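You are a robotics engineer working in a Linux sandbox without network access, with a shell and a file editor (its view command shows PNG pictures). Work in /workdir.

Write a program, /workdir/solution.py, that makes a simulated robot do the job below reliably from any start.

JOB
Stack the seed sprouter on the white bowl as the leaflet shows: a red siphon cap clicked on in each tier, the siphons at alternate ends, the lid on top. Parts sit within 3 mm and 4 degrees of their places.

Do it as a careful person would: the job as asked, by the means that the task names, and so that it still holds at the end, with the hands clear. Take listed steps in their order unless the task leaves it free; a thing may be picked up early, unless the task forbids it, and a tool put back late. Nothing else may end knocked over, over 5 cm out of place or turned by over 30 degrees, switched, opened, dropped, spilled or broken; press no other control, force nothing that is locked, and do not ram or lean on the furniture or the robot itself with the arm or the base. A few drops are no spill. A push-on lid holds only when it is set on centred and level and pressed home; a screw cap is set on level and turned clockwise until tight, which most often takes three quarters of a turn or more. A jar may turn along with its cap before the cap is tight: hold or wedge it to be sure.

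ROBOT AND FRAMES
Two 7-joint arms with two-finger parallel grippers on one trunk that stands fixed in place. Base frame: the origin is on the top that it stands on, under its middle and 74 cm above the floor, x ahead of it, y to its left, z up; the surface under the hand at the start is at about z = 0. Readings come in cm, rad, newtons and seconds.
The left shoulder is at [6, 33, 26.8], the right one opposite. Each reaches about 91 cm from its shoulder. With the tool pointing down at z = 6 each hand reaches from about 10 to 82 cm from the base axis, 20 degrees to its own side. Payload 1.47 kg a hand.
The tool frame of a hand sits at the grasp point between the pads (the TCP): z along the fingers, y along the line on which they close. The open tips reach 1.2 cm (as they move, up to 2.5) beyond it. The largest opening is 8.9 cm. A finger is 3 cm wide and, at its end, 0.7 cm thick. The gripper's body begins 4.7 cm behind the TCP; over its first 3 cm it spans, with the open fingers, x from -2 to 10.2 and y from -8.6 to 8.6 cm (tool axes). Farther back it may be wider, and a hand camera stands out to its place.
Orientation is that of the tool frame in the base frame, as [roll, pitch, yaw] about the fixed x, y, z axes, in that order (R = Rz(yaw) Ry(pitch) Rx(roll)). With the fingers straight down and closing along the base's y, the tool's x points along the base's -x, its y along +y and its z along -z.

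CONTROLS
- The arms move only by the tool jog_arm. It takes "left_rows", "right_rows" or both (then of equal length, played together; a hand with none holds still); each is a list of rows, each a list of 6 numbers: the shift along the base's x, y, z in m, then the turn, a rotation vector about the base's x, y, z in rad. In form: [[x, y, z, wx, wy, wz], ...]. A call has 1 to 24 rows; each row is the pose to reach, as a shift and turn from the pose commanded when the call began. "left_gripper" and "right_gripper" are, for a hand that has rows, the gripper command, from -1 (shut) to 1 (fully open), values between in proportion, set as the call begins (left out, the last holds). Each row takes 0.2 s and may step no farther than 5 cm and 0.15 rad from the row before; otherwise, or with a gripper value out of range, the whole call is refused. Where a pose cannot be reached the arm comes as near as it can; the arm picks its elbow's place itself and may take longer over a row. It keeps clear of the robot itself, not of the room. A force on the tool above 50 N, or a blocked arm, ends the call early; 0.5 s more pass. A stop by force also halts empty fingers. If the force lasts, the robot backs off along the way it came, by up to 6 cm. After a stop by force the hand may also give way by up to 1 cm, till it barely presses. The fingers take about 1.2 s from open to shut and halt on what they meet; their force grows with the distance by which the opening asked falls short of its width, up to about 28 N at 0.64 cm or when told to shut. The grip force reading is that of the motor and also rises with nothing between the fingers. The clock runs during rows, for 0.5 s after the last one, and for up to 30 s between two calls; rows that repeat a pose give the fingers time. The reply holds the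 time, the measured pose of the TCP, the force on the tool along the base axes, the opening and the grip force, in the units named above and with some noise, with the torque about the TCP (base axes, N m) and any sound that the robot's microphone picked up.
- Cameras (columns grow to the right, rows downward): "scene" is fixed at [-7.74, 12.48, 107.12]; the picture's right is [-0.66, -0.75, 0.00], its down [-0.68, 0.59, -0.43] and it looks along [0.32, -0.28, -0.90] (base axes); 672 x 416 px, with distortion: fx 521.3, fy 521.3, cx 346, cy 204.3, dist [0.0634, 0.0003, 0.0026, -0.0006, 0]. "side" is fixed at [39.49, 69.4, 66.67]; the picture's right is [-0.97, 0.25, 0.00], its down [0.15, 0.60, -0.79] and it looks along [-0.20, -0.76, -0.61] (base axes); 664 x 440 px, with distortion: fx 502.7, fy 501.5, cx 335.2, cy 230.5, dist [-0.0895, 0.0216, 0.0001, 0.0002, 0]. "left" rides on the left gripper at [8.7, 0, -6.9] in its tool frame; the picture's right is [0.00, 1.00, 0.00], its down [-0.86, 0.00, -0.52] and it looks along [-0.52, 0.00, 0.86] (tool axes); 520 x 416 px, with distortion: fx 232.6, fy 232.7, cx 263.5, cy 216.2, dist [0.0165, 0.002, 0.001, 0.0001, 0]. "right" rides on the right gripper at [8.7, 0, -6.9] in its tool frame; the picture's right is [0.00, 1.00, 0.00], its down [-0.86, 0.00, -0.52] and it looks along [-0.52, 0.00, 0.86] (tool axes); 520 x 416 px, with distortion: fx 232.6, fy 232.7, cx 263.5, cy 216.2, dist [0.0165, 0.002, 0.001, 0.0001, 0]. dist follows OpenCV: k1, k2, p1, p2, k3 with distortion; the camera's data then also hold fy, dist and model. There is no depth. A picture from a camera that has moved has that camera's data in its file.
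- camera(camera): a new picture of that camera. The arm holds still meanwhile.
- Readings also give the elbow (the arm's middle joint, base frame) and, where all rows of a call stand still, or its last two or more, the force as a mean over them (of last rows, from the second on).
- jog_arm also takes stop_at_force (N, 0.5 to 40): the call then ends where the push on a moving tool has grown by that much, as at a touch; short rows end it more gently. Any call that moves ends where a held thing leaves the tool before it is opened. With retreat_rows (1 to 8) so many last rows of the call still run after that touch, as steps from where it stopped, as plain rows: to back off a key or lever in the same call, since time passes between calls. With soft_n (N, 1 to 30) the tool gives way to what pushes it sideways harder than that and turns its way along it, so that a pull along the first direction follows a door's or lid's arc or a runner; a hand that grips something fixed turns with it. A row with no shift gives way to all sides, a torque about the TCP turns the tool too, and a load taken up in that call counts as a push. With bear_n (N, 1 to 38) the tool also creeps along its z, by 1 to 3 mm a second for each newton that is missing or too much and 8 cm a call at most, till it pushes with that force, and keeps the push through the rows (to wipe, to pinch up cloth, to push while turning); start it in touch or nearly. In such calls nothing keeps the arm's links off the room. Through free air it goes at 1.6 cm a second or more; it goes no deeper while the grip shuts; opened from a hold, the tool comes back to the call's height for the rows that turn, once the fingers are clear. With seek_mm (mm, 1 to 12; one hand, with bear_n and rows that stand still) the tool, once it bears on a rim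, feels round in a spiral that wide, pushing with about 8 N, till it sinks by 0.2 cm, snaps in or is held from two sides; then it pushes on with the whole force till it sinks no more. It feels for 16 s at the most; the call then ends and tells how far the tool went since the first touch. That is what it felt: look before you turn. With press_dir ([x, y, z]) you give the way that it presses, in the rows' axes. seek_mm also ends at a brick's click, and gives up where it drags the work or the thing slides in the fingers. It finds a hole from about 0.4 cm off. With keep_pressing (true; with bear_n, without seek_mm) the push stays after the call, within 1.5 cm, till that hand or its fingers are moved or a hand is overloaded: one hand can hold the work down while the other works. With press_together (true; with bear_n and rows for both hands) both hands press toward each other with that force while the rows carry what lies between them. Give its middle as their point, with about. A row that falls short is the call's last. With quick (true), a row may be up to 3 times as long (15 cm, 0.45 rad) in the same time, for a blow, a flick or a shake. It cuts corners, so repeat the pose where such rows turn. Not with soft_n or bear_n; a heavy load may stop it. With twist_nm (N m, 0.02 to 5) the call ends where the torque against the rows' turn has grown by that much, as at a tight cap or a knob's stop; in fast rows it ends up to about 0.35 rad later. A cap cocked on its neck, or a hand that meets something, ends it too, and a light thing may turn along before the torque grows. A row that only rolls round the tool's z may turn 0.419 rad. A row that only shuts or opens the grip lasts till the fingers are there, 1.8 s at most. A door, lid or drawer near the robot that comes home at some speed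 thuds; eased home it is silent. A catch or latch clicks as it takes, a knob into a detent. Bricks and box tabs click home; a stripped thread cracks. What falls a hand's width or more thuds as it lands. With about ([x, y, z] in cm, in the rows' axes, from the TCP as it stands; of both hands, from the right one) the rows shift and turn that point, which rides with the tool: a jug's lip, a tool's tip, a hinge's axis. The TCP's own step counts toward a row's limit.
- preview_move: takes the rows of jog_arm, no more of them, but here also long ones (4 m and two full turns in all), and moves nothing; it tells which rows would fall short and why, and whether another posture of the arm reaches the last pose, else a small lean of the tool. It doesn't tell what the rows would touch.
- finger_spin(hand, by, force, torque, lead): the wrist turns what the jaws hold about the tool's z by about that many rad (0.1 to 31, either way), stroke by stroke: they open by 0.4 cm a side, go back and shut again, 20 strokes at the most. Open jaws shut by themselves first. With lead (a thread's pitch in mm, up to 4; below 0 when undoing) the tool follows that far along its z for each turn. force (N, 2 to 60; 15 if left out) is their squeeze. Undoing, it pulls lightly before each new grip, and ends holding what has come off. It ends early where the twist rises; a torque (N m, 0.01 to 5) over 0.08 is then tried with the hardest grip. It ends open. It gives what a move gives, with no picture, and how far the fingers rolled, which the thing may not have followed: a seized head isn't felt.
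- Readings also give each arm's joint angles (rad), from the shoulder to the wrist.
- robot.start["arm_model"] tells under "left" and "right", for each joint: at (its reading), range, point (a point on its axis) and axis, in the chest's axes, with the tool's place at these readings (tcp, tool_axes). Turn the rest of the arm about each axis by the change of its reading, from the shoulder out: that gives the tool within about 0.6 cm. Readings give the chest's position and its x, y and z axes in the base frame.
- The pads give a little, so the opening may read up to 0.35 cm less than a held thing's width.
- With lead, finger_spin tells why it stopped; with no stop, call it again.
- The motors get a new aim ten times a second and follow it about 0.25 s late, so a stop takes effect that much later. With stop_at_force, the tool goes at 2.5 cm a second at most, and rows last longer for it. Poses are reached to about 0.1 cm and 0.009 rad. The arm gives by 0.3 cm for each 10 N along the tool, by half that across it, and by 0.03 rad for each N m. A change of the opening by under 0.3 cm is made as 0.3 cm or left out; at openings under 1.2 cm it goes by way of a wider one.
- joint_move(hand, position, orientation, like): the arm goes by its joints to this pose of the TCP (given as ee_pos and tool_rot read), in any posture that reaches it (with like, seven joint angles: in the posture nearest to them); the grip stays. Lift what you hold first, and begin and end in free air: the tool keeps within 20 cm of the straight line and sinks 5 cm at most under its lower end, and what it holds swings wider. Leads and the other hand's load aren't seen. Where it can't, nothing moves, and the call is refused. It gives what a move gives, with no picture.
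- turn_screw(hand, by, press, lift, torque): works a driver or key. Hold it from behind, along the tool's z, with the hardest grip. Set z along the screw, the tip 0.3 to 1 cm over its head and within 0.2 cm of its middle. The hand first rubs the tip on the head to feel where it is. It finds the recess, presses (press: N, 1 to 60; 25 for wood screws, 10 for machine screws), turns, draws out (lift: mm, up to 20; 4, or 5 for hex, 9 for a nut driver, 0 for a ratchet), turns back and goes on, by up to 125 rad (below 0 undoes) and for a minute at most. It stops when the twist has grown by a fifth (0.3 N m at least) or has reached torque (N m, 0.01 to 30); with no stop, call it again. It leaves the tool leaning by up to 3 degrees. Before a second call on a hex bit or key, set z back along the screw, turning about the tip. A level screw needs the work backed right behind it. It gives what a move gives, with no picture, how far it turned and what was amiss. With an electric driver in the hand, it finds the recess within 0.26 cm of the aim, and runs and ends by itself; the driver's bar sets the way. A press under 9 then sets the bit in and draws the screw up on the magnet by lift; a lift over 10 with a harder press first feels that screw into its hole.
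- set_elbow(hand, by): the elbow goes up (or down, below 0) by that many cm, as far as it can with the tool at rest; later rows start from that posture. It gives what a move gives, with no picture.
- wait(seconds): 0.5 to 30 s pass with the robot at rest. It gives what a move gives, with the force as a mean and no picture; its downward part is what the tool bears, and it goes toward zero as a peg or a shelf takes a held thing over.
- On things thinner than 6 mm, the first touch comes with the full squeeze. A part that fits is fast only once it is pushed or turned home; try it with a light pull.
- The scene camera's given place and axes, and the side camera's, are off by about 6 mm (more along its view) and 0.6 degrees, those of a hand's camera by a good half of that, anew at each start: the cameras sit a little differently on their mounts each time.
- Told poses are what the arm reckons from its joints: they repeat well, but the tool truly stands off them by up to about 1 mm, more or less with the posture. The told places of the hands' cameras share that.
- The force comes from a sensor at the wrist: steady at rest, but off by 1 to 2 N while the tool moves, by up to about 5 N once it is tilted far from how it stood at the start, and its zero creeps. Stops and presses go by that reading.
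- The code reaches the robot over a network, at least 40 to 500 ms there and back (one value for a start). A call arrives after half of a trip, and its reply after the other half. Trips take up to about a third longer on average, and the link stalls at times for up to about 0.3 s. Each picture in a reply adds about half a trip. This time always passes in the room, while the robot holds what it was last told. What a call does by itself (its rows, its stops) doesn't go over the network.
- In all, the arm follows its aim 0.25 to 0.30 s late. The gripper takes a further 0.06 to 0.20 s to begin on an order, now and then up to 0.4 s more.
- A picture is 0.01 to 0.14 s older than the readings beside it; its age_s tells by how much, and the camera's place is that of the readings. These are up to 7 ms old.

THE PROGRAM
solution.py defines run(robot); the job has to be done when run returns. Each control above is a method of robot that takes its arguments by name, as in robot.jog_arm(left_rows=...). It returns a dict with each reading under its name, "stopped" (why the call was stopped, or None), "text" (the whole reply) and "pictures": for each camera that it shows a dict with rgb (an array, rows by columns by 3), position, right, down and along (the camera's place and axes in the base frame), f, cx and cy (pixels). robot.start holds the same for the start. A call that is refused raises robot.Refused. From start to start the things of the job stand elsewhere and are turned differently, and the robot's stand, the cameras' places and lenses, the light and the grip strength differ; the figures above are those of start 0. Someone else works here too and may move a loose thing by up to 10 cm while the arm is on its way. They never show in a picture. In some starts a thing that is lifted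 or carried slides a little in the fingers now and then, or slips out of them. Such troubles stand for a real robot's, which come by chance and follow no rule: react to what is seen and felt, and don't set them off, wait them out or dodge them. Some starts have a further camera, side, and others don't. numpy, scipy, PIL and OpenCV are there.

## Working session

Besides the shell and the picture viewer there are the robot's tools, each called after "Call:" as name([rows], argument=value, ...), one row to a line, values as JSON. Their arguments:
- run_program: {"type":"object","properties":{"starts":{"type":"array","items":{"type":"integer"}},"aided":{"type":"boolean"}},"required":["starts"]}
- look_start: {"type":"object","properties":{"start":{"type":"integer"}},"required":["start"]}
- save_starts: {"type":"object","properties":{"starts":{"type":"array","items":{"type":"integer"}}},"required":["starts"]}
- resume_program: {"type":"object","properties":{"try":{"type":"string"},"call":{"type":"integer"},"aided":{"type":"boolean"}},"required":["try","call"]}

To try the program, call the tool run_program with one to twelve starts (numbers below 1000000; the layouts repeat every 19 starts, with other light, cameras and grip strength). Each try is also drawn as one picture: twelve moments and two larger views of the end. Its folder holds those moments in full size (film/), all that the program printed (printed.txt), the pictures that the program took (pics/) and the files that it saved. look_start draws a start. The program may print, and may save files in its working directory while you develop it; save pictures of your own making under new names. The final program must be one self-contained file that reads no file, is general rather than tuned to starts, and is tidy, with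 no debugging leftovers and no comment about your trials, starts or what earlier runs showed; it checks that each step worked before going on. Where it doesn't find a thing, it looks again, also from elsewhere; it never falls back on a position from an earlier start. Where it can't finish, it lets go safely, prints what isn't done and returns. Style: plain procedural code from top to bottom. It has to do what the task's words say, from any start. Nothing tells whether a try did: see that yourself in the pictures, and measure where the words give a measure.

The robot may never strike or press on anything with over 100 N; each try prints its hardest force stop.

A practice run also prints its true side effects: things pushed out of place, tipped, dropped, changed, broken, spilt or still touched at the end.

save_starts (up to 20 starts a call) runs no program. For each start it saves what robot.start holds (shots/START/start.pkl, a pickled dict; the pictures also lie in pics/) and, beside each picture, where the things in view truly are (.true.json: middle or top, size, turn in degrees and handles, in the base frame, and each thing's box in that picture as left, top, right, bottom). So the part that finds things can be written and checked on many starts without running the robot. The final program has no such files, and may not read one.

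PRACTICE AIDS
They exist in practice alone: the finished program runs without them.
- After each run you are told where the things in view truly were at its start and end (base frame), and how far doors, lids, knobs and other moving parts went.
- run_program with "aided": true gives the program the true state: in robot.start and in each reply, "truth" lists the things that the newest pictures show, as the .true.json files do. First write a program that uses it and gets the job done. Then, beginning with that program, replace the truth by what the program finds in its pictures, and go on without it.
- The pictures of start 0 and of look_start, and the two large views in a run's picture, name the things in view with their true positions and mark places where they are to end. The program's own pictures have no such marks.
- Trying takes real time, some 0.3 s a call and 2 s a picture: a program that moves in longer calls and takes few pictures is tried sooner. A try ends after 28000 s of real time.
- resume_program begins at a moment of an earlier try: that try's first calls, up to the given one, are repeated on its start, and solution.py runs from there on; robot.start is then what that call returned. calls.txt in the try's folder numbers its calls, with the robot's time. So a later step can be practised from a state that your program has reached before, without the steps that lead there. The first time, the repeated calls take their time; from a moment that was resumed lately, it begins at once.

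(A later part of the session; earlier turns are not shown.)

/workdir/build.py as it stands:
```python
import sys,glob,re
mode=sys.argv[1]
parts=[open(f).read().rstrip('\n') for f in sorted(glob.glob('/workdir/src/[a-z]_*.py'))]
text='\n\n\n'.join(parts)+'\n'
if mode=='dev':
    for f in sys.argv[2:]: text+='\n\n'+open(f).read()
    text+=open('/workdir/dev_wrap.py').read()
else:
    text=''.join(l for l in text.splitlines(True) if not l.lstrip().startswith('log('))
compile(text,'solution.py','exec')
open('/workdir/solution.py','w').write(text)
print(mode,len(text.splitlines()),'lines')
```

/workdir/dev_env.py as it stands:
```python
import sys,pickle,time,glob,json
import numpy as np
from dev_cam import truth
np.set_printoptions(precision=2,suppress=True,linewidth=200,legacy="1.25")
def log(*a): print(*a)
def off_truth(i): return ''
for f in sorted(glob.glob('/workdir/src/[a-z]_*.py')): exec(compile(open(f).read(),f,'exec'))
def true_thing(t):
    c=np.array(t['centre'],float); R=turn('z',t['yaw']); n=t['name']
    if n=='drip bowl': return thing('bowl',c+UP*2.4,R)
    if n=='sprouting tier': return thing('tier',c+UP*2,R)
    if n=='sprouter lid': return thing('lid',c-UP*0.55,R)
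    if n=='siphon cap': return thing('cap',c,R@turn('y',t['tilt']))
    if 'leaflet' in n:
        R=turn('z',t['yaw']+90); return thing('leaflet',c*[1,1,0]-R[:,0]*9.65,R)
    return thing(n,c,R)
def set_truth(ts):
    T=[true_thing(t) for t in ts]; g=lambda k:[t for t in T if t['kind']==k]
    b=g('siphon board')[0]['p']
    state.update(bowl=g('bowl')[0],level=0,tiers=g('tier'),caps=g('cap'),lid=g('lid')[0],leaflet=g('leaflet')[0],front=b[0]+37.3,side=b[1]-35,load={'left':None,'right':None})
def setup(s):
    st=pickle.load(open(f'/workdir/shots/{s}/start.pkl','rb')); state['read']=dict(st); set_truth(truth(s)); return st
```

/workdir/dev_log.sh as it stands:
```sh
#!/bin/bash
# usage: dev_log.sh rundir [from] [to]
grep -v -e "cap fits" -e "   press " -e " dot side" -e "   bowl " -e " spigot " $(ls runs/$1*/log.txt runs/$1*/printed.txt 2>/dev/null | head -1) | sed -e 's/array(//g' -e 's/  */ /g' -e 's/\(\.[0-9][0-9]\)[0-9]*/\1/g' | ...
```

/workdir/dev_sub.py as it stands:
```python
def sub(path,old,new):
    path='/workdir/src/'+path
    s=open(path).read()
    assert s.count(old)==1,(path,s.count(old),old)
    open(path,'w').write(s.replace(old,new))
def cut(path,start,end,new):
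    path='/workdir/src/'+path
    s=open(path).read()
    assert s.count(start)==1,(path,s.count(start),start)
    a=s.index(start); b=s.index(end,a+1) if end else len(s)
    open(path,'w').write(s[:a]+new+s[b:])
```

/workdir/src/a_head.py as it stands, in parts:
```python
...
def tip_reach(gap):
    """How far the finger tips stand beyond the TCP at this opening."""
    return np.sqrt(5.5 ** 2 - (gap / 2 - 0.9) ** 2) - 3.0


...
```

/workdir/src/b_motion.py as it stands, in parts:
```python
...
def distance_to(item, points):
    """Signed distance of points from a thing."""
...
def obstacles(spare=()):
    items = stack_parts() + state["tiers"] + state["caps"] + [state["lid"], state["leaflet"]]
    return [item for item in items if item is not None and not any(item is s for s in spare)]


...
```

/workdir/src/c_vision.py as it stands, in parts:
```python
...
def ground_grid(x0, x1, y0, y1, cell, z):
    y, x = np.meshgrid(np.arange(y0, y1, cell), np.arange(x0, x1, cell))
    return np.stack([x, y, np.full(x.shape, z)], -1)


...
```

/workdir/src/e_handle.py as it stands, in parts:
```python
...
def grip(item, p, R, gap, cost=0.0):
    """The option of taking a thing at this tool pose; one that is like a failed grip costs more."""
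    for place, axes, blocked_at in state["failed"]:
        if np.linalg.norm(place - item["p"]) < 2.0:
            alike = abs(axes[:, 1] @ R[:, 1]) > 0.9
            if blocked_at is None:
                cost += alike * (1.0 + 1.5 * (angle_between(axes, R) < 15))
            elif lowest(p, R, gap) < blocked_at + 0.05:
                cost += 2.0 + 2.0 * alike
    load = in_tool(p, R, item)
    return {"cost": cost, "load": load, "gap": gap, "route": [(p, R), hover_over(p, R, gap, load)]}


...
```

```bash
cd /workdir && cat src/c_vision.py
```

```text
# ---------------------------------------------------------------- pictures

def placed(item, points):
    return points @ item["R"].T + item["p"]


def moved(item, change, frame=None):
    """The thing shifted and turned in its own frame, or in another one."""
    origin, axes = frame or (item["p"], item["R"])
    rotation = Rotation.from_rotvec(axes @ change[3:]).as_matrix()
    return {**item, "p": origin + axes @ change[:3] + rotation @ (item["p"] - origin), "R": rotation @ item["R"]}


def held(hand):
    """What a hand holds, in the base frame."""
    p, R = pose(hand)
    load = state["load"][hand]
    return thing(load["kind"], p + R @ load["p"], R @ load["R"])


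def in_tool(p, R, item):
    return thing(item["kind"], (item["p"] - p) @ R, R.T @ item["R"])


def corners(kind):
    """Points whose hull is the thing; for all but a cap, the first ring of them is the rim."""
    if kind == "cap":
        angles = np.linspace(0, 2 * np.pi, 32, endpoint=False)
        rings = ((CAP_RADIUS, -CAP_HALF), (CAP_RADIUS, CAP_HALF - 0.12), (CAP_RADIUS - 0.12, CAP_HALF))
        return np.vstack([np.c_[r * np.cos(angles), r * np.sin(angles), np.full(32, z)] for r, z in rings])
    if kind == "leaflet":
        side = ((-1, 0), (LEAFLET_DEPTH, 0), (LEAFLET_SLOPE + 2, LEAFLET_HEIGHT), (LEAFLET_SLOPE - 0.5, LEAFLET_HEIGHT))
        return np.array([(x, s * (LEAFLET_HALF + 1), z) for x, z in side for s in (-1, 1)])
    rings = ((0, 0), (0, FOOT - DEPTH[kind]), (WALL, -DEPTH[kind]))
    return np.vstack([np.c_[outline(inset), np.full(len(outline()), z)] for inset, z in rings])


def in_camera(view, points):
    camera = moved(view["told"], state["mount"][view["name"]])
    return (points - camera["p"]) @ camera["R"]


def eye(view):
    return moved(view["told"], state["mount"][view["name"]])["p"]


def project(view, points):
    v = in_camera(view, points)
    x, y = np.clip(np.moveaxis(v[..., :2] / np.maximum(v[..., 2:], 0.05), -1, 0), -30, 30)
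    k1, k2, p1, p2, k3 = view["dist"]
    r2 = np.minimum(x * x + y * y, 2.5)
    gain = 1 + r2 * (k1 + r2 * (k2 + r2 * k3))
    bent = [x * gain + 2 * p1 * x * y + p2 * (r2 + 2 * x * x), y * gain + p1 * (r2 + 2 * y * y) + 2 * p2 * x * y]
    return np.stack(bent, -1) * view["focal"] + view["centre"]


def ray(view, pixel):
    K = np.array([[view["focal"][0], 0, view["centre"][0]], [0, view["focal"][1], view["centre"][1]], [0, 0, 1]])
    flat = cv2.undistortPoints(np.array([[pixel]], float), K, view["dist"])[0, 0]
    return unit(moved(view["told"], state["mount"][view["name"]])["R"] @ np.r_[flat, 1])


def sample(image, pixels):
    return map_coordinates(image, [pixels[..., 1], pixels[..., 0]], order=1, output=np.float32)


def cover(view, mask, points):
    """Blank out what lies behind the hull of these points."""
    ahead = points[in_camera(view, points)[:, 2] > 0.5]
    if len(ahead) >= 3:
        cv2.fillConvexPoly(mask, cv2.convexHull(project(view, ahead).round().astype(np.int32)), 0)


def past_hand(view, hand):
    """1 where the camera's own hand is not in the way."""
    mask = np.zeros(view["shape"], np.float32)
    mask[3:-3, 3:-3] = 1
    p, R = pose(hand)
    inner, tip = opening(hand) / 2, tip_reach(opening(hand))
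    finger = ((-0.05, tip + 0.12), (0.8, tip + 0.12), (1.55, tip - 2), (1.7, tip - 4), (-0.05, -4.7))
    link = ((1.9, tip - 4.0), (4.6 - inner / 4, -4.7), (0, -4.7))
    for part in (finger, link):
        for side in (-1, 1):
            cover(view, mask, np.array([(x, side * (inner + y), z) for x in (-1.6, 1.6) for y, z in part]) @ R.T + p)
    cover(view, mask, np.array([(x, y, z) for x in (-3.0, 3.2) for y in (-6, 6) for z in (-4.55, -7)]) @ R.T + p)
    return mask


def past_robot(view, hand):
    """1 where no part of the robot is in the way."""
    mask = view["near"].copy()
    star = unit(np.array([v for v in np.ndindex(3, 3, 3) if v != (1, 1, 1)]) - 1.0)
    for centre, radius in zip(POST_BALLS[:, :3], POST_BALLS[:, 3]):
        cover(view, mask, centre + radius * star)
    for arm in HANDS:
        centres, radii, _, links = robot_balls(arm, joints(arm), opening(arm))
        for centre, radius, link in zip(centres[0], radii, links):
            if arm != hand or link <= 2:
                cover(view, mask, centre + (radius + 0.5) * star)
    return mask


def take_picture(name):
    """A picture with maps of how green, white and red it is when set against the table's wood."""
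    call("wait", seconds=0.5)
    return read_picture(name, call("camera", camera=name)["pictures"][name])


def read_picture(name, shot):
    p, R = pose(name)
    told = thing("camera", p + R @ CAMERA_PLACE, R @ np.c_[[0, 1, 0], CAMERA_DOWN, CAMERA_ALONG])
    view = {"name": name, "told": told, "shape": shot["rgb"].shape[:2],
            "focal": np.array([shot["f"], shot.get("fy", shot["f"])]), "centre": np.array([shot["cx"], shot["cy"]]),
            "dist": np.array(shot.get("dist", np.zeros(5)), float)}
    view["near"] = past_hand(view, name)
    view["free"] = past_robot(view, name)
    rgb = cv2.GaussianBlur(np.asarray(shot["rgb"], np.float32), (0, 0), 0.7)
    if name not in state["wood"]:
        pixels = project(view, ground_grid(10, 60, -45, 50, 1.0, 0.0))
        colours = np.stack([sample(rgb[..., k], pixels) for k in range(3)], -1)[sample(view["free"], pixels) > 0.5]
        colours = (colours + 1) / (colours[:, :1] + 1)
        warm = colours[(colours[:, 1] < 0.97) & (colours[:, 1] > 0.55)]
        state["wood"][name] = np.median(warm[warm[:, 2] <= np.percentile(warm[:, 2], 75)], axis=0)
    r, g, b = np.moveaxis(rgb / state["wood"][name], -1, 0)
    plain = 0.68 * r + 0.32 * b
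    view["bright"] = r
    view["blue"] = np.log((b + 6) / (r + 6))
    view["amount"] = {"green": g - plain, "white": b - r, "red": (r - g) / np.sqrt(r + g + 20)}
    green = np.clip((np.log((g + 6) / (plain + 6)) - 0.08) / 0.2, 0, 1)
    view["share"] = {"green": green, "white": np.clip((view["blue"] - 0.06) / 0.2, 0, 1) * (1 - green),
                     "red": np.clip((np.log((r + 6) / (g + 6)) - 0.1) / 0.4, 0, 1)}
    return view


def hide(view, items):
    """The same picture with these things blanked out."""
    mask = view["free"].copy()
    for item in items:
        if item is not None:
            cover(view, mask, placed(item, corners(item["kind"]) * 1.04))
    return {**view, "free": mask}


def ground_grid(x0, x1, y0, y1, cell, z):
    y, x = np.meshgrid(np.arange(y0, y1, cell), np.arange(x0, x1, cell))
    return np.stack([x, y, np.full(x.shape, z)], -1)


def from_above(views, colour, grid):
    """How much of a colour the points of a grid show (0.5 where no picture has them), and which are seen."""
    total, weight = np.zeros((2,) + grid.shape[:-1], np.float32)
    for view in views:
        pixels = project(view, grid)
        steep = np.abs(unit(grid - eye(view))[..., 2]) ** 12 * (sample(view["free"], pixels) > 0.99)
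        total += steep * sample(view["share"][colour], pixels)
        weight += steep
    return np.where(weight > 0, total / (weight + 1e-20), 0.5).astype(np.float32), weight > 0


# ---------------------------------------------------------------- fitting outlines

def hull_points(view, item, local):
    """Points of a thing evenly along the outline that these corners make in a picture, and the outline's normals."""
    v = in_camera(view, placed(item, local))
    flat = v[:, :2] / np.maximum(v[:, 2:], 0.5)
    a = cv2.convexHull(flat.astype(np.float32), returnPoints=False)[:, 0]
    b = np.roll(a, -1)
    length = np.linalg.norm(flat[b] - flat[a], axis=1)
    ends = np.cumsum(length)
    along = np.linspace(0, ends[-1], 48 if item["kind"] == "cap" else 180, endpoint=False)
    k = np.searchsorted(ends, along, side="right")
    share = ((ends[k] - along) / length[k] / v[a[k], 2])[:, None]
    share /= share + ((along - ends[k] + length[k]) / length[k] / v[b[k], 2])[:, None]
    return local[b[k]] + share * (local[a[k]] - local[b[k]]), unit(flat[b[k]] - flat[a[k]])[:, ::-1] * [1, -1]


def contour(view, item, rim_only):
    """Where a thing's colour ends in a picture; a tier's glossy wall shows no green at a grazing angle."""
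    local = corners(item["kind"])
    if item["kind"] == "cap":
        points, normals = hull_points(view, item, local)
        use = (points[:, 2] < 0.1 - CAP_HALF) | (not rim_only)
        return points[use], normals[use]
    rim, low = hull_points(view, item, local[:len(outline())]), hull_points(view, item, local)
    points, normals = np.vstack([rim[0], low[0]]), np.vstack([rim[1], low[1]])
    outward = unit(np.sign(points) * np.maximum(np.abs(points) - [HALF_LENGTH - CORNER, HALF_WIDTH - CORNER, 9], 0))
    facing = (unit((eye(view) - item["p"]) @ item["R"] - points) * outward).sum(1)
    grazing, plain = (0.17, 0.32) if item["kind"] == "tier" else (0.0, -0.1)
    use = np.where(np.arange(len(points)) < len(rim[0]), facing < grazing,
                   (facing > plain) & (points[:, 2] < -1e-6) & (not rim_only))
    return points[use], normals[use]


def edge_points(view, item, reach, rim_only):
    """Where a thing's outline runs in a picture: its own points, their pixels and normals, and how many were sought."""
    points, normals = contour(view, item, rim_only)
    pixels = project(view, placed(item, points))
    use = (sample(view["free"], pixels + 3 * normals) > 0.99) & (sample(view["free"], pixels - 3 * normals) > 0.99)
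    points, pixels, normals = points[use], pixels[use], normals[use]
    steps = np.arange(-reach - 4, reach + 4.1, 0.25)
    across = pixels[:, None] + steps[:, None] * normals[:, None]
    colour = COLOUR[item["kind"]]
    share = sample(view["share"][colour], across)
    profile = share if reach > 2 else sample(view["amount"][colour], across)
    fall = -gaussian_filter1d(profile, 3, axis=1, order=1)
    fall *= (sample(view["free"], across) > 0.99) * (1 - 0.4 * (steps / reach) ** 2 * (reach > 2))
    best = fall[:, 16:-16].argmax(1) + 16
    rows = np.arange(len(best))
    before, peak, after = fall[rows, best - 1], fall[rows, best], fall[rows, best + 1]
    offset = steps[best] + 0.125 * np.clip((after - before) / np.maximum(2 * peak - before - after, 1e-6), -1, 1)
    good = (share[rows, best - 8] - share[rows, best + 12] > 0.25) & (peak >= np.maximum(before, after))
    return points[good], (pixels + offset[:, None] * normals)[good], normals[good], len(points)


def edge_errors(view, item, edges):
    points, pixels, normals, _ = edges
    return ((project(view, placed(item, points)) - pixels) * normals).sum(1)


def softened(errors, scale):
    """Errors far over the scale count less and less."""
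    return np.sign(errors) * scale * np.sqrt(np.log1p((errors / scale) ** 2))


def fit(views, item, doubt, reaches=(12, 6, 3, 2, 2), rim_only=False, frame=None):
    """Lay a thing's outline on the pictures' edges; doubt tells how far each of its six freedoms may be off.

    The result also holds the share of the outline that was found, and how well that fixes its place.
    """
    doubt = np.array(doubt, float)
    blur = BLUR * (2.4 if item["kind"] == "cap" else 1)
    change = np.zeros(7)        # the seventh is how far blur and shade shift all edges outward

    def errors(x):
        now = moved(item, x[:6] * doubt, frame)
        return np.concatenate([edge_errors(view, now, e) + blur * x[6] for view, e in zip(views, edges)])

    for reach in reaches:
        edges = [edge_points(view, moved(item, change[:6] * doubt, frame), reach, rim_only) for view in views]
        solution = least_squares(lambda x: np.r_[softened(errors(x), max(0.6, reach / 3)), x], change, max_nfev=25)
        change = solution.x
    left = np.abs(errors(change))
    J = solution.jac[:-7, :6][left < 1]
    spread = np.sqrt(np.diag(np.linalg.inv(J.T @ J + np.eye(6)))) * doubt
    return {**moved(item, change[:6] * doubt, frame), "found": (left < 1).sum() / max(sum(e[3] for e in edges), 8 if item["kind"] == "cap" else 20),
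            "error": np.minimum(np.r_[left, np.abs(change)], 2).mean(), "spread": np.linalg.norm(spread[:3]), "edges": edges}


def best_change(view, item, changes, frame, rim_only):
    """Of these changes, the one that best lays a thing's outline on the edge of its colour."""
    points, normals = contour(view, item, rim_only)
    pixels = project(view, np.array([placed(moved(item, change, frame), points) for change in changes]))
    share, score = view["share"][COLOUR[item["kind"]]], 0.0
    for width in (2, 4) if item["kind"] == "cap" else (3, 8):
        inner, outer = pixels - width * normals, pixels + width * normals
        score += (sample(share, inner) - sample(share, outer)) * sample(view["free"], inner) * sample(view["free"], outer)
    return changes[score.sum(1).argmax()]


def fit_mount(hand, bowl, sightings):
    """Correct a hand camera's told place from the bowl's rim in several pictures.

    Gives the bowl as it then stands, and whether all the pictures agree.
    """
    bowl = thing("bowl", [*bowl["p"][:2], BOWL_HEIGHT], turn("z", yaw_of(bowl["R"])))

    def errors(x):
        state["mount"][hand] = x[:6] * MOUNT_DOUBT
        now = moved(bowl, x[7:13] * STANDING["bowl"])
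        return [edge_errors(view, {**now, "p": now["p"] + ARM_DOUBT * off}, edges) + BLUR * x[6]
                for (view, edges), off in zip(sightings, x[13:].reshape(-1, 3))]

    x = np.zeros(13 + 3 * len(sightings))
    for scale in (8.0, 0.8):
        x = least_squares(lambda x: np.r_[softened(np.concatenate(errors(x)), scale), x], x, max_nfev=30).x
    left = np.array([np.median(np.abs(e)) for e in errors(x)])
    log("   mount", hand, state["mount"][hand][:3], np.degrees(state["mount"][hand][3:]), "bias", BLUR * x[6], left, moved(bowl, x[7:13] * STANDING["bowl"])["p"], "arm", np.abs(x[13:]).max() * ARM_DOUBT)
    return moved(bowl, x[7:13] * STANDING["bowl"]), left.max() < 0.7 and np.abs(x[13:]).max() < 6


# ---------------------------------------------------------------- finding things

def find_trays(views, kind, height, box, count):
    """The best places for a bowl, tier or lid within a box (x0, x1, y0, y1), each with its score."""
    cell = 0.4
    grid = ground_grid(box[0] - 10, box[1] + 10, box[2] - 10, box[3] + 10, cell, height - (1.5 if kind == "tier" else 0))
    image = from_above(views, COLOUR[kind], grid)[0]
    stamp = ground_grid(-10.4, 10.5, -10.4, 10.5, cell, 0.0)
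    if kind == "tier":
        glare = from_above(views, "white", grid)[0]
        bonus = np.minimum(cv2.blur(image, (25, 25)) - 0.5, 0)
        image = np.maximum(image, np.minimum(image + glare, 0.7))
    else:
        green, seen = from_above(views, "green", grid + UP * (1.0 if kind == "lid" else -2.0))
        knob = np.minimum(cv2.dilate(cv2.blur(green * seen, (3, 3)), np.ones((7, 7))), 0.8)
        bonus = 0.6 * (knob - 0.8 if kind == "lid" else -knob)
    yaws = np.arange(0, 180, 6)
    scores = []
    for yaw in yaws:
        d = across_outline(stamp @ turn("z", yaw))
        inner, outer = (d < -0.2) & (d > -2.5), (d > 0.2) & (d < 1.6)
        kernel = (inner / inner.sum() - 0.8 * outer / outer.sum()).astype(np.float32)
        scores.append(cv2.filter2D(image, -1, kernel) + bonus)
    scores = np.array(scores)[:, 25:-25, 25:-25]
    grid = grid[25:-25, 25:-25]
    found = []
    for _ in range(count):
        k, i, j = np.unravel_index(scores.argmax(), scores.shape)
        found.append({**thing(kind, [*grid[i, j, :2], height], turn("z", yaws[k])), "score": scores[k, i, j]})
        scores[:, across_outline((grid - found[-1]["p"]) @ found[-1]["R"]) < 3.5] = -1
    return found


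def find_leaflet(views):
    """The leaflet is a long white sheet whose lower edge stands on the table, facing the robot."""
    grid = ground_grid(25, 80, -60, 70, 0.5, 0.0)
    image = from_above(views, "white", grid)[0]
    stamp = ground_grid(-10, 10.1, -26, 26.1, 0.5, 0.0)
    best = (-np.inf, None)
    for yaw in np.arange(-16, 17, 1.0):
        x, y, _ = np.moveaxis(stamp @ turn("z", yaw), -1, 0)
        inner = (x > 0) & (x < 2) & (np.abs(y) < LEAFLET_HALF)
        outer = (np.abs(x) < 2) & (np.abs(y) < LEAFLET_HALF + 3) & ~inner
        score = cv2.filter2D(image, -1, (inner / inner.sum() - outer / outer.sum()).astype(np.float32))
        if score.max() > best[0]:
            best = (score.max(), thing("leaflet", grid.reshape(-1, 3)[score.argmax()], turn("z", yaw)))
    log("leaflet", best[0], best[1]["p"], yaw_of(best[1]["R"]))
    return best[1] if best[0] > 0.4 else None


def find_table_ends(views):
    """How far the wood runs to the right, where a wall stands, and to the left."""
    grid = ground_grid(12, 42, -90, 90, 1.0, 0.0)
    white, seen = from_above(views, "white", grid)
    wood = ((white < 0.25) & seen).mean(0) > 0.35
    return grid[0, wood, 1].min() + 1.5, grid[0, wood, 1].max()


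def red_spots(view, height):
    """Cap-sized red spots: each with its place at this height, its pixel and its outline."""
    count, labels, stats, centres = cv2.connectedComponentsWithStats(
        ((view["share"]["red"] > 0.7) & (view["free"] > 0)).astype(np.uint8))
    spots = []
    for k in np.flatnonzero(stats[1:count, 4] >= 5) + 1:
        direction = ray(view, centres[k])
        p = eye(view) + direction * (height - eye(view)[2]) / min(direction[2], -0.1)
        area = stats[k, 4] * (in_camera(view, p)[2] / view["focal"][0]) ** 2
        if 0.5 < area < 16 and view["share"]["red"][labels == k].max() > 0.99:
            hull = cv2.convexHull(np.argwhere(labels == k)[:, ::-1].astype(np.float32))[:, 0]
            spots.append({"p": p, "pixel": hull.min(0) / 2 + hull.max(0) / 2, "hull": hull, "area": area})
    return spots


def fit_cap(views, spots):
    """A cap from its spot in each of two or more pictures, with either end taken for the shut one."""
    across = [np.eye(3) - np.outer(d, d) for d in (ray(view, spot["pixel"]) for view, spot in zip(views, spots))]
    p = np.linalg.solve(sum(across), sum(M @ eye(view) for M, view in zip(across, views)))
    angles = np.linspace(0, 2 * np.pi, 16, endpoint=False)
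    ways = np.array([np.cos(angles), np.sin(angles)])

    def misfit(cap):
        gaps = [(project(view, placed(cap, corners("cap"))) @ ways).max(0) - (spot["hull"] @ ways).max(0)
                for view, spot in zip(views, spots)]
        return sum(np.var(gap[:8] + gap[8:]) for gap in gaps)

    caps = []
    for tilts, lean_doubt in (((0,), 0.01), ((90,), 0.01), ((30, 60), 0.3)):
        guesses = [thing("cap", p, turn("z", yaw) @ turn("y", tilt)) for tilt in tilts for yaw in range(0, 360, 12)]
        guess = min(guesses, key=misfit)
        level = (p, turn("z", np.degrees(np.arctan2(-guess["R"][0, 1], guess["R"][1, 1]))))
        cap = fit(views, guess, (1, 1, 1, 0.01, lean_doubt, 0.5), (4, 3, 2, 2), frame=level)
        leaning = 15 < tilt_of(cap["R"]) % 90 < 75
        if leaning or lean_doubt < 0.1:
            caps.append((cap["found"] - cap["error"] / 3 - 0.06 * leaning, cap))
    log("   cap fits", [(round(tilt_of(c["R"])), round(c["found"], 2), round(c["error"], 2)) for _, c in caps])
    cap = max(caps, key=lambda pair: pair[0])[1]
    tilt, heading = tilt_of(cap["R"]), np.degrees(np.arctan2(cap["R"][1, 2], cap["R"][0, 2]))
    return {**cap, "R": turn("z", heading) @ turn("y", tilt if 15 < tilt % 90 < 75 else 90 * round(tilt / 90))}


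def hole_votes(view, cap):
    """Above 0 where the picture shows that the cap's z points to its shut end, below 0 for the reverse.

    The open end has a hole that is darker than the wall on either side of it.
    """
    sight = unit(eye(view) - cap["p"]) @ cap["R"]
    end, across = np.sign(sight[2]), unit(np.cross(UP, sight) + [1e-3, 0, 0])
    a, b = np.meshgrid([-0.66, 0.66, -0.25, -0.12, 0, 0.12, 0.25], np.linspace(-0.3, 0.3, 7))
    pixels = project(view, placed(cap, UP * end * CAP_HALF + a[..., None] * across + b[..., None] * np.cross(UP, across)))
    if sample(view["free"], pixels).min() < 0.99 or sample(view["share"]["red"], pixels[:, :2]).mean(0).min() < 0.3:
        return 0.0
    bright = sample(view["bright"], pixels)
    ratio = np.percentile(bright[:, 2:], 20) / bright[:, :2].mean(0).min()
    log("   end", end, "facing", abs(sight[2]), "ratio", ratio) if abs(sight[2]) > 0.33 else None
    return end * np.clip((ratio - 0.87) / 0.12, -1, 1) * np.clip((abs(sight[2]) - 0.33) / 0.22, 0, 1)


def spigot_votes(view, tier):
    """Above 0 where the spigot is at the tier's +x end: it is round, and the ribs stop short of it."""
    marks = []
    for end in (1, -1):
        patch = ground_grid(4.0, 6.3, -3.2, 3.21, 0.08, -3.5) * [end, 1, 1]
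        pixels = project(view, placed(tier, patch))
        if sample(view["free"], pixels).mean() < 0.95:
            return 0.0
        image = np.log(sample(view["bright"], pixels) + 10)
        side, strips = np.abs(patch[0, :, 1]), image.mean(0)
        ribs = np.abs(strips - gaussian_filter1d(strips, 3))[(side > 1.4) & (side < 3)].mean()
        marks.append(np.log((np.abs(image[4:] - image[:-4])[:, side < 1.0].mean() + 1e-3) / (ribs + 1e-3)))
    log("   spigot", marks[0] - marks[1])
    return marks[0] - marks[1]


def dot_votes(view, bowl):
    """Above 0 where the picture shows that the bowl's blue dot is on its -y wall, below 0 for the reverse."""
    angles = np.linspace(0, 2 * np.pi, 12, endpoint=False)
    for side in (-1, 1):
        middle = np.array([0.0, side * HALF_WIDTH, -BOWL_HEIGHT / 2])
        disc = middle + 0.55 * np.c_[np.cos(angles), np.zeros(12), np.sin(angles)]
        pixels = project(view, placed(bowl, np.array([disc, disc + [2.3, 0, 0], disc - [2.3, 0, 0]])))
        facing = unit(eye(view) - placed(bowl, middle)) @ bowl["R"][:, 1] * side
        if facing > 0.25 and sample(view["free"], pixels).min() > 0.99:
            blue = sample(view["blue"], pixels).mean(1)
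            log("   dot side", side, "facing", facing, blue[0] - blue[1:].mean())
            return -side * np.clip((blue[0] - blue[1:].mean() - 0.12) / 0.1, -1, 1)
    return 0.0
```

```bash
cd /workdir && python - <<'E'
from dev_sub import sub
sub('src/e_handle.py','''    """The option of taking a thing at this tool pose; one that is like a failed grip costs more."""
''','''    """The option of taking a thing, and nothing else, at this tool pose; one that is like a failed grip costs more."""
    between = ground_grid(-1.4, 1.5, -gap / 2, gap / 2, 0.2, tip_reach(gap) - 0.2) @ R.T + p
    near = [thing_by for thing_by in obstacles([item]) if np.linalg.norm(thing_by["p"] - p) < 13]
    if any(distance_to(neighbour, between).min() < 0 for neighbour in near):
        cost = np.inf
''')
E
sed -i 's/near = \[thing_by for thing_by in obstacles(\[item\]) if np.linalg.norm(thing_by\["p"\] - p) < 13\]/near = [neighbour for neighbour in obstacles([item]) if np.linalg.norm(neighbour["p"] - p) < 13]/' src/e_handle.py; sed -n 14,32p src/e_handle.py; cat dev_plan.py | head -60; W=200 ./dev_log.sh runs/024_start69 2>/dev/null | head -5; ls; ls -d */024* | head
```

```text
def grip(item, p, R, gap, cost=0.0):
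    """The option of taking a thing at this tool pose; one that is like a failed grip costs more."""
    for place, axes, blocked_at in state["failed"]:
        if np.linalg.norm(place - item["p"]) < 2.0:
            alike = abs(axes[:, 1] @ R[:, 1]) > 0.9
            if blocked_at is None:
                cost += alike * (1.0 + 1.5 * (angle_between(axes, R) < 15))
            elif lowest(p, R, gap) < blocked_at + 0.05:
                cost += 2.0 + 2.0 * alike
    load = in_tool(p, R, item)
    return {"cost": cost, "load": load, "gap": gap, "route": [(p, R), hover_over(p, R, gap, load)]}


def forget(item):
    state["tiers"] = [tier for tier in state["tiers"] if tier is not item]
    state["caps"] = [cap for cap in state["caps"] if cap is not item]
    state["lid"] = None if state["lid"] is item else state["lid"]


from dev_env import *
import dev_env
def log(*a): pass
dev_env.log=log
def setq(hand,q):
    state['read'][hand+'_joint angles']=list(q); state['read'][other(hand)+'_joint angles']=list(PARKED)
def go(plan,load=None,gap=3):
    h=plan['hand']
    if np.abs(joints(h)-PARKED).max()<0.2: pass
    state['read'][other(h)+'_joint angles']=list(PARKED)
    t=time.time(); path=find_path(h,plan['posture'],gap,load)
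    setq(h,plan['posture'])
    return 'NOPATH' if path is None else len(path)
def sim(s):
    setup(s); state.update(failed=[],places=[],clicked=0,astray=None,unreached={'left':[],'right':[]})
    [c.update(sure=True) for c in state['caps']]; setq('right',LOOKOUT); out=[]; t0=time.time()
    for level in range(3):
        caps=np.mean([c['p'] for c in state['caps']],0)
        t=min(state['tiers'],key=lambda t:np.linalg.norm(t['p']-caps))
        pl=cheapest(tray_plan(t,h) for h in HANDS)
        if not pl: out.append('T:FAIL'); 
        else:
            a=go(pl); forget(t)
            p2=choose(pl['hand'],seat_options(pl['load']),0.3,spare=stack_parts()); b=go(p2,pl['load'],0.3)
            out.append('T%s%.1f(%s,%s)'%(pl['hand'][0],pl['cost'],a,b))
        forget(t); state['places'].append({**t,'p':t['p']-UP*4}); state['level']+=1
        cap=min(state['caps'],key=lambda c:np.linalg.norm(c['p']-stack_top()['p']))
        txt='C%d:'%round(tilt_of(cap['R']))
        for k in range(4):
            pl=cheapest(direct_plan(cap,h) for h in HANDS) or cheapest(regrasp_plan(cap,h) for h in HANDS)
            if not pl: txt+='FAIL'; break
            a=go(pl); forget(cap)
            if 'then' not in pl: txt+='D%s%.1f(%s)'%(pl['hand'][0],pl['cost'],a); break
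            pl['load']=squared(pl['load']); p2=set_down_plan(pl['hand'],pl['load'],pl['then'],[]); b=go(p2,pl['load'],1.7)
            lean=np.degrees(np.arctan2(pl['route'][0][1][2,0],-pl['route'][0][1][2,2]))
            txt+='%s%s[%.0f>%d%s]%.1f(%s,%s) '%('S' if upright_lean(squared(pl['load'])['R'][:,2]).round()==pl['then'] and pl['gap']<3.5 else 'L',pl['hand'][0],lean,pl['then'],'e' if pl['gap']>3.5 else 's' if abs(pl['load']['R'][1,2])>0.2 else '',pl['cost'],a,b)
            p,R=p2['route'][0]; cap=thing('cap',p+R@pl['load']['p'],R@pl['load']['R']); cap['sure']=True; state['caps'].append(cap)
        forget(cap); out.append(txt)
    pl=cheapest(tray_plan(state['lid'],h) for h in HANDS)
    out.append('Lid%s%.1f(%s)'%(pl['hand'][0],pl['cost'],go(pl)) if pl else 'Lid:FAIL')
    print(s,' | '.join(out),'%.0fs'%(time.time()-t0),flush=True)
if __name__=='__main__':
    for s in map(int,sys.argv[1:]): sim(s)
build.py
dev_balls.py
dev_c7.py
dev_c8.py
dev_cam.py
dev_cov.py
dev_drift.py
dev_ends.py
dev_ends2.py
dev_ends3.py
dev_env.py
dev_fit0.py
dev_h1.py
dev_h2.py
dev_h3.py
dev_held.py
dev_kin.py
dev_l2.py
dev_leaf.py
dev_like.py
dev_list.py
dev_log.sh
dev_m.py
dev_pic.py
dev_plan.py
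dev_ref.py
dev_rel.py
dev_set.py
dev_show.py
dev_sph.py
dev_sub.py
dev_sum.py
dev_t1.py
dev_tape.py
dev_v1.py
dev_v2.py
dev_v3.py
dev_wrap.py
dev_x.py
ends.pkl
ex1.py
ex2.py
ex3.py
ex4.py
ex5.py
ex6.py
ex7.py
ex8.py
ex9.py
ex_fault.py
ex_up.py
lib0.py
lib1.py
lib2.py
pics
runs
shots
solution.py
src
start0
v
runs/024_start64
runs/024_start65
runs/024_start66
runs/024_start67
runs/024_start68
runs/024_start69
runs/024_start70
runs/024_start71Traceback (most recent call last):
  File "<stdin>", line 2, in <module>
  File "/workdir/dev_sub.py", line 3, in sub
    s=open(path).read()
      ~~~~^^^^^^
FileNotFoundError: [Errno 2] No such file or directory: '/workdir/src/src/e_handle.py'
```

```bash
cd /workdir && python - <<'E'
from dev_sub import sub
sub('e_handle.py','''    """The option of taking a thing at this tool pose; one that is like a failed grip costs more."""
''','''    """The option of taking a thing, and nothing with it, at this tool pose; one that is like a failed grip costs more."""
    between = ground_grid(-1.4, 1.5, -gap / 2, gap / 2, 0.2, tip_reach(gap) - 0.2) @ R.T + p
    if any(distance_to(near, between).min() < 0 for near in obstacles([item]) if np.linalg.norm(near["p"] - p) < 13):
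        cost = np.inf
''')
E
(python dev_plan.py 0 1 2 3 4 5 6 7 8 9 > /tmp/p1.txt 2>&1 &  python dev_plan.py 10 11 12 13 14 15 16 17 18 > /tmp/p2.txt 2>&1; wait); cat /tmp/p1.txt /tmp/p2.txt | cut -c1-330
```

```text
0 Tl1.1(2,1) | C0:Sl[-30>-30]1.8(1,1) Dl0.3(1) | Tl0.5(1,2) | C90:Sl[50>-40]2.6(1,3) Dl0.5(1) | Tl0.4(1,2) | C90:Ll[-30>-30e]7.8(1,4) Sl[60>-30]2.0(3,2) Dl0.5(1) | Lidr1.0(2) 4s
1 Tr0.7(1,1) | C90:Lr[0>0]4.8(1,1) Sr[-30>60]3.2(2,2) Dr0.7(3) | Tr0.9(1,1) | C0:Dl1.2(1) | Tl0.6(1,2) | C90:Sl[50>-40]2.2(1,4) Dl0.5(1) | Lidr1.1(1) 3s
2 Tr0.2(1,1) | C90:Sr[-40>50]2.5(2,2) Dr0.6(2) | Tr0.4(1,2) | C90:Lr[-15>-15]5.1(1,2) Sl[-30>60]2.6(1,2) Dl0.5(2) | Tl0.2(1,1) | C180:Ll[-30>60]7.1(2,3) Sl[-30>60]2.3(2,2) Dl1.0(2) | Lidr1.0(1) 4s
3 Tr0.9(1,1) | C90:Ll[0>0]5.6(1,1) Sl[50>-40]3.4(3,2) Dl0.4(2) | Tl0.5(1,1) | C0:Dl0.3(1) | Tl0.3(2,1) | C90:Sl[-30>60]2.4(2,3) Dl0.5(2) | Lidr1.0(1) 3s
4 Tr0.3(1,1) | C90:Sl[-30>60]2.4(1,2) Dl0.7(2) | Tl0.5(1,2) | C90:Sl[-30>60]1.9(1,3) Dl0.7(2) | Tl0.8(2,2) | C180:Ll[-30>60]6.5(1,3) Sl[-30>60]1.7(3,3) Dl1.2(2) | Lidl0.3(1) 3s
5 Tr0.4(1,1) | C0:Dr0.3(1) | Tr0.3(1,1) | C90:Sr[-40>50]2.9(3,3) Dr0.5(3) | Tl1.5(1,2) | C90:Sl[-30>60]2.1(2,3) Dl0.7(2) | Lidr0.9(1) 2s
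6 Tr0.4(1,1) | C90:Sr[-30>60]2.2(2,2) Dr0.6(2) | Tr0.4(2,1) | C90:Sr[-30>60]2.0(2,2) Dr0.6(2) | Tr0.3(1,1) | C90:Sr[-30>60]2.2(1,2) Dr0.6(2) | Lidr0.5(1) 3s
7 Tr0.5(1,1) | C90:Lr[0>0]5.1(2,1) Sr[60>-30]2.6(2,2) Dr0.4(1) | Tr0.3(1,2) | C0:Dl1.3(1) | Tl0.6(2,1) | C90:Sl[-30>60]2.8(2,4) Dl0.8(2) | Lidr0.9(1) 3s
8 Tr0.4(2,1) | C90:Lr[0>0]5.3(1,1) Sr[-30>60]2.8(1,2) Dr0.5(3) | Tr0.5(1,1) | C0:Dl1.1(2) | Tl1.3(2,1) | C90:Sl[60>-30]3.6(2,2) Dl0.5(1) | Lidl0.4(1) 3s
9 Tr0.4(1,1) | C90:Sr[-40>50]2.6(2,2) Dr0.4(2) | Tr0.6(1,1) | C90:Sr[-30>60]2.2(2,2) Dr0.6(2) | Tr0.7(1,1) | C90:Lr[-30>-30]6.3(2,3) Sr[-30>60]2.3(3,3) Dr0.5(2) | Lidr0.5(2) 3s
10 Tr0.3(1,1) | C0:Dl1.3(2) | Tr1.1(2,1) | C90:Lr[-30>-30]5.9(2,1) Sr[-30>60]3.0(2,3) Dr0.6(3) | Tr0.7(1,1) | C90:Ll[-40>-40e]9.7(3,1) Sl[-30>60]2.5(2,4) Dr1.2(4) | Lidr0.7(2) 4s
11 Tr0.5(2,1) | C90:Lr[0>0]4.2(1,1) Sr[-30>60]2.2(1,3) Dr0.6(2) | Tr0.8(1,1) | C0:Dl1.2(2) | Tl0.5(2,2) | C90:Lr[-30>-30]7.7(1,1) Sr[-30>60]2.3(2,2) Dr0.6(2) | Lidr0.6(1) 3s
12 Tr0.3(1,1) | C0:Dl1.1(1) | Tl0.4(1,2) | C0:Dl0.3(1) | Tl0.3(2,2) | C121:Ll[-15>-15e]7.0(1,1) Ll[-30>1]5.0(2,2) Sr[60>-30]3.5(1,4) Dr0.5(1) | Lidr0.3(3) 3s
13 Tr0.9(1,1) | C0:Dr0.7(1) | Tr0.7(1,1) | C90:Lr[0>0]4.9(1,2) Sr[-40>50]3.2(2,3) Dr0.7(2) | Tl1.1(1,1) | C90:Sl[-30>60]2.8(2,3) Dl0.6(2) | Lidl0.6(3) 3s
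14 Tr0.4(1,1) | C90:Sr[-30>60]2.3(2,2) Dr0.8(2) | Tr0.4(1,1) | C0:Dl1.5(2) | Tl0.6(1,1) | C90:Sl[-30>60]2.2(1,3) Dl0.7(2) | Lidr1.0(1) 2s
15 Tr0.6(1,1) | C90:Sr[60>-30]2.1(2,3) Dr0.3(1) | Tr0.3(1,2) | C90:Lr[-15>-15]5.1(2,1) Sr[-30>60]2.9(2,2) Dr0.6(3) | Tl1.9(1,2) | C90:Ll[15>15]5.8(2,1) Sl[-30>60]2.3(2,4) Sl[-15>-15]1.1(2,1) Dr1.1(2) | Lidr0.4(3) 5s
16 Tr0.9(1,1) | C90:Lr[-15>-15]5.7(1,1) Sr[-40>50]2.6(1,3) Dr0.6(2) | Tr0.7(1,1) | C0:Dl1.3(1) | Tl0.4(2,3) | C90:Sr[-30>60]3.4(1,2) Dr0.6(2) | Lidr0.2(1) 3s
17 Tr0.8(1,1) | C90:Lr[0>0]4.5(1,1) Sr[-30>60]2.5(1,3) Dr0.7(2) | Tr0.5(1,2) | C0:Dl1.2(2) | Tl0.7(2,2) | C90:Ll[50>50]7.7(2,2) Sl[-30>60]2.3(2,2) Dl0.6(2) | Lidr1.0(1) 4s
18 Tr0.3(1,1) | C90:Sl[-30>60]4.4(1,4) Dl0.6(2) | Tr1.3(3,1) | C0:Dl2.1(2) | Tl0.9(1,1) | C90:Lr[-30>-30]7.0(1,1) Sr[60>-30]2.0(2,2) Dr0.3(1) | Lidr1.0(1) 3s
```

```bash
cd /workdir && cat dev_log.sh; ls runs/024_start69; grep -n "FAULT\|STEP" runs/024_start69/log.txt | cut -c1-200
```

```text
#!/bin/bash
# usage: dev_log.sh rundir [from] [to]
grep -v -e "cap fits" -e "   press " -e " dot side" -e "   bowl " -e " spigot " $(ls runs/$1*/log.txt runs/$1*/printed.txt 2>/dev/null | head -1) | sed -e 's/array(//g' -e 's/  */ /g' -e 's/\(\.[0-9][0-9]\)[0-9]*/\1/g' | cut -c1-${W:-200} | awk -v a=${2:-0} -v b=${3:-99999} '{n=substr($1,2)+0; if (n>=a && n<=b) print}'
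calls.txt
film
film.png
log.txt
pics
printed.txt
solution.py
tape.pkl
1:[0 0s] STEP get_ready 0 level 0
2:[0 0s] FAULTS {('tier', 2): 'transit', ('lid', 3): 'transit', ('cap', 3): 'look'}
24:[53 86s] STEP stack_tier 0 level 0
38:[86 141s] STEP fit_siphon 0 level 1
49:[119 193s] FAULT aim 0.14 51.85
62:[147 235s] STEP stack_tier 0 level 1
76:[183 293s] STEP fit_siphon 0 level 2
87:[210 333s] FAULT aim 0.2 223.11
107:[253 398s] STEP stack_tier 0 level 2
114:[269 427s] FAULT drop tier transit [37.93  3.45 26.17]
119:[285 449s] STEP stack_tier 1 level 2
128:[307 479s] STEP stack_tier 2 level 2
137:[329 508s] STEP stack_tier 3 level 2
146:[375 575s] STEP stack_tier 4 level 2
155:[398 606s] STEP stack_tier 5 level 2
164:[420 635s] STEP stack_tier 6 level 2
173:[442 664s] STEP stack_tier 7 level 2
```

```bash
cd /workdir && W=220 ./dev_log.sh 024_start69 253 380; cat runs/024_start69/printed.txt
```

```text
[253 398s] stack [32.71 0.02 11.57] -30.57 shift [-0.03 -0.05 0. ] found 1.0 0.02 tilt 0.01 ERR [ 0.01 0.02 -0.03] yaw -1 tilt 0
[253 398s] cap in tier [ 4.86 0.01 -1.8 ] 2.59
[253 398s] STEP stack_tier 0 level 2
[256 402s] tier [39.13 31.62 4.85] 88.15 tilt 0.17 shift [-0.47 0.12 -0.05] found 0.95 0.03 ERR [ 0.03 0.02 -0.05] yaw -180 tilt 0
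[256 402s] grip ('left', 0.42, [2. , 4.86, 0.45]), [ 0.11, -0.46, -0. , 2.84, 0. , 0.76, 1.65]))
[260 408s] tier [39.12 31.59 4.9 ] -91.84 tilt 0.08 shift [-0.01 -0.03 0.05] found 1.0 0.03 ERR [ 0.02 -0. 0. ] yaw 0 tilt 0
[265 419s] lowered [-0.01 0.02 -0.03] [0.1 0.1 0.8] False
[266 420s] shut 0.28 [0. 0. 0.7] [2. 4.86 0.41]
[269 427s] FAULT drop tier transit [37.93 3.45 26.17]
[271 430s] after drop 0.0
[279 441s] on stack tier [ 0.13 0.17 -3.33] yaw 0.58 tilt 0.55 found 0.74 0.06 ERR [0.03 0.04 0.04] yaw -180 tilt 0
[279 441s] stack [32.54 -0.06 11.58] -30.06 shift [-0.18 -0.08 0. ] found 0.73 0.03 tilt 0.02 ERR [ 0.04 0.04 -0.02] yaw -0 tilt 0
[285 449s] survey ('lid', [ 34.8, -30.9, 1.8]), 0.99) ('tier', [34.4, 5.9, 4.9]), 0.57) ('tier', [ 35.2, -30.5, 4.9]), 0.5) ('tier', [ 6. , -32.5, 4.9]), 0.43) ('tier', [ 50.4, -16.1, 4.9]), 0.4) ('tier', [50.8, 15.9, 4.
[285 449s] STEP stack_tier 1 level 2
[289 455s] tier [26.26 -0.61 6.2 ] -122.79 tilt 5.96 shift [-8.14 -6.51 1.3 ] found 0.48 0.93 ERR [-6.3 -0.4 -1.99] yaw 87 tilt 0
[292 459s] tier [26.88 -0.5 6.02] -124.83 tilt 12.3 shift [-7.52 -6.4 1.12] found 0.52 1.98 ERR [-5.62 -0.08 -2.13] yaw 85 tilt 0
[295 463s] tier [26.24 -0.35 6.21] -119.91 tilt 15.82 shift [-8.16 -6.25 1.31] found 0.46 1.31 ERR [-6.84 -0.09 -1.92] yaw 90 tilt 0
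[298 467s] tier [36.96 -6.09 3.18] -119.99 tilt 0.41 shift [ 2.56 -11.99 -1.72] found 0.44 0.16 ERR [ 4.36 -6.07 -5.02] yaw 90 tilt 0
[298 467s] grip None
[301 471s] on stack tier [ 0.97 -0.72 -0.61] yaw -0.35 tilt 1.91 found 0.43 0.52 ERR [-0.5 1.1 2.77] yaw 180 tilt 0
[301 471s] stack [32.53 -0.05 11.58] -30.07 shift [-0.01 0.01 0. ] found 0.73 0.03 tilt 0.01 ERR [ 0.03 0.05 -0.02] yaw -0 tilt 0
[307 479s] survey ('lid', [ 34.8, -30.9, 1.8]), 0.99) ('tier', [34.4, 5.9, 4.9]), 0.57) ('tier', [ 35.2, -30.5, 4.9]), 0.55) ('tier', [ 6. , -32.9, 4.9]), 0.43) ('tier', [50.8, 15.9, 4.9]), 0.4) ('tier', [ 50.4, -16.5, 4
[307 479s] STEP stack_tier 2 level 2
[311 485s] tier [26.28 -0.56 6.28] -123.01 tilt 6.47 shift [-8.12 -6.46 1.38] found 0.47 0.88 ERR [-6.28 -0.34 -1.9 ] yaw 87 tilt 0
[314 488s] tier [25.97 -0.26 4.04] -120.13 tilt 0.3 shift [-8.43 -6.16 -0.86] found 0.41 0.17 ERR [-6.63 -0.25 -4.16] yaw 90 tilt 0
[317 493s] tier [27.89 -0.61 8.56] -122.26 tilt 17.96 shift [-6.51 -6.51 3.66] found 0.6 1.2 ERR [-5.16 -0.19 0.46] yaw 88 tilt 0
[320 497s] tier [37.15 -6.27 2.75] -121.05 tilt 2.76 shift [ 2.75 -12.17 -2.15] found 0.63 0.68 ERR [ 4.46 -6.28 -5.45] yaw 89 tilt 0
[320 497s] grip None
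[323 500s] on stack tier [ 0.95 -0.73 -0.53] yaw -0.35 tilt 2.21 found 0.43 0.53 ERR [-0.48 1.11 2.85] yaw 180 tilt 0
[323 500s] stack [32.57 -0.07 11.57] -30.03 shift [ 0.04 -0.02 -0. ] found 0.73 0.03 tilt 0.01 ERR [ 0.07 0.03 -0.03] yaw -0 tilt 0
[329 508s] survey ('lid', [ 34.8, -30.9, 1.8]), 0.98) ('tier', [34.4, 5.9, 4.9]), 0.57) ('tier', [ 35.2, -30.5, 4.9]), 0.52) ('tier', [ 6. , -32.9, 4.9]), 0.45) ('tier', [51.2, 16.3, 4.9]), 0.4) ('tier', [ 52.4, -18.5, 4
[329 508s] STEP stack_tier 3 level 2
[333 514s] tier [34.41 4.78 5.33] 149.11 tilt 0.03 shift [ 0.01 -1.12 0.43] found 0.4 0.42 ERR [-0.69 -2.12 -2.17] yaw -1 tilt 86
[336 517s] tier [25.99 -0.21 3.97] -120.1 tilt 0.31 shift [-8.41 -6.11 -0.93] found 0.41 0.18 ERR [-6.6 -0.2 -4.23] yaw 90 tilt 0
[339 522s] tier [25.07 0.34 5.04] -119.98 tilt 0.12 shift [-9.33 -5.56 0.14] found 0.48 0.53 ERR [-7.54 0.34 -3.16] yaw 90 tilt 0
[342 525s] tier [36.99 -6.04 3.22] -119.96 tilt 0.38 shift [ 2.59 -11.94 -1.68] found 0.44 0.16 ERR [ 4.39 -6.03 -4.98] yaw 90 tilt 0
[342 525s] grip None
[345 529s] on stack tier [ 0.02 -0.31 -2.37] yaw -1.78 tilt 7.8 found 0.5 0.3 ERR [-0.07 0.32 1.02] yaw 178 tilt 0
[345 529s] stack [32.54 -0.04 11.57] -30.02 shift [-0.02 0.03 -0.01] found 0.73 0.03 tilt 0.02 ERR [ 0.05 0.06 -0.03] yaw -0 tilt 0
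[375 575s] survey ('lid', [ 34.8, -30.9, 1.8]), 0.99) ('tier', [35.2, 5.9, 4.9]), 0.51) ('tier', [ 34.8, -30.5, 4.9]), 0.41) ('tier', [50.8, 16.3, 4.9]), 0.4) ('tier', [ 50.4, -16.1, 4.9]), 0.39) ('tier', [ 6. , -32.9, 4
[375 575s] STEP stack_tier 4 level 2
[379 581s] tier [32.04 6. 5.4 ] 149.28 tilt 0.06 shift [-3.16 0.1 0.5 ] found 0.34 0.42 ERR [-3.06 -0.9 -2.1 ] yaw -1 tilt 86
Not done: tier 3, the cap of tier 3, the lid.
cpu 26.7
```

View /workdir/runs/024_start69/film.png

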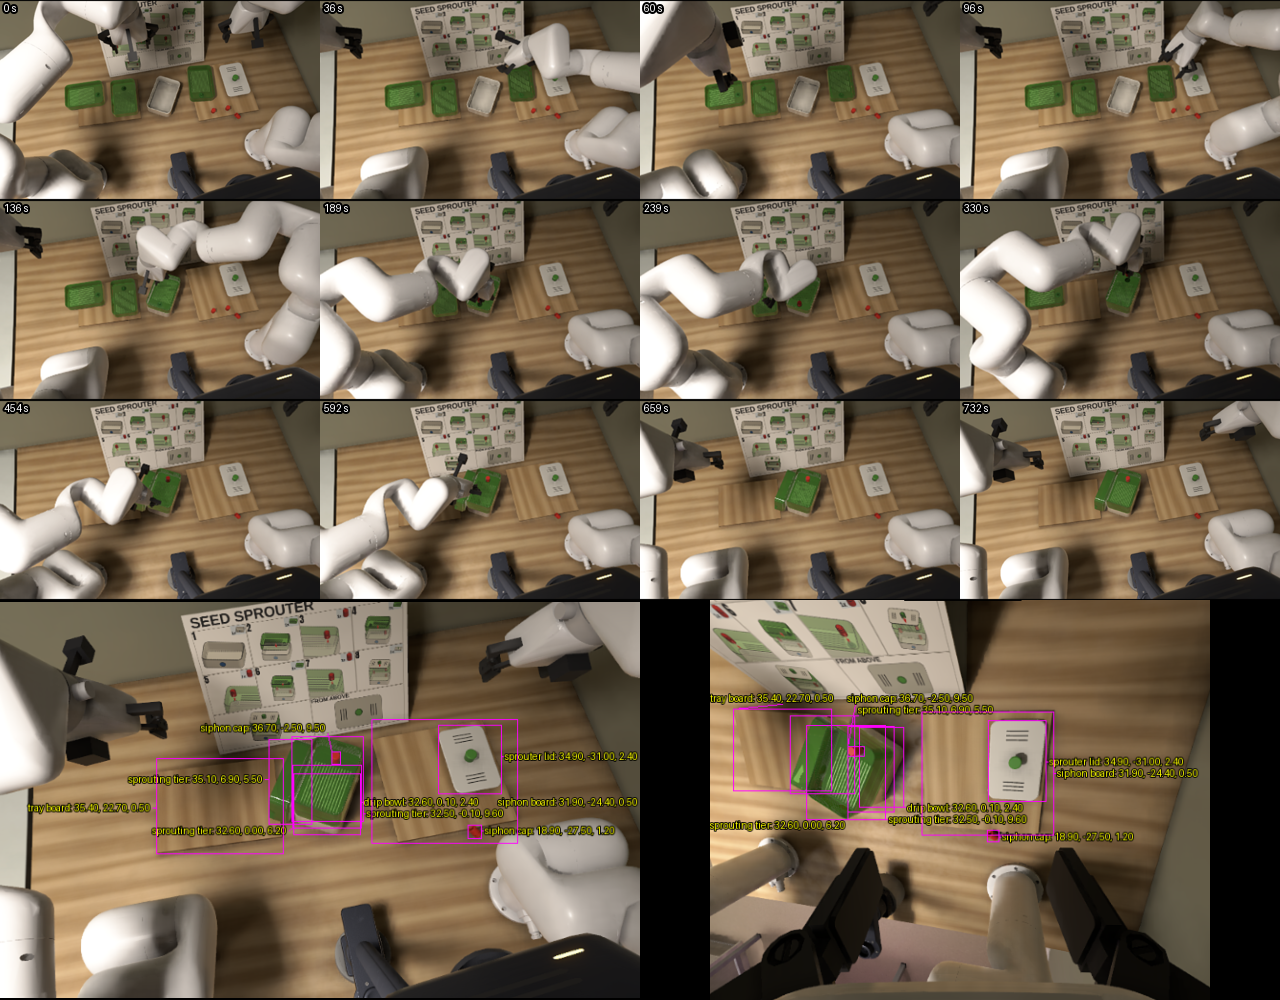

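```bash
cd /workdir && python build.py dev
```

```text
dev 1953 lines
```

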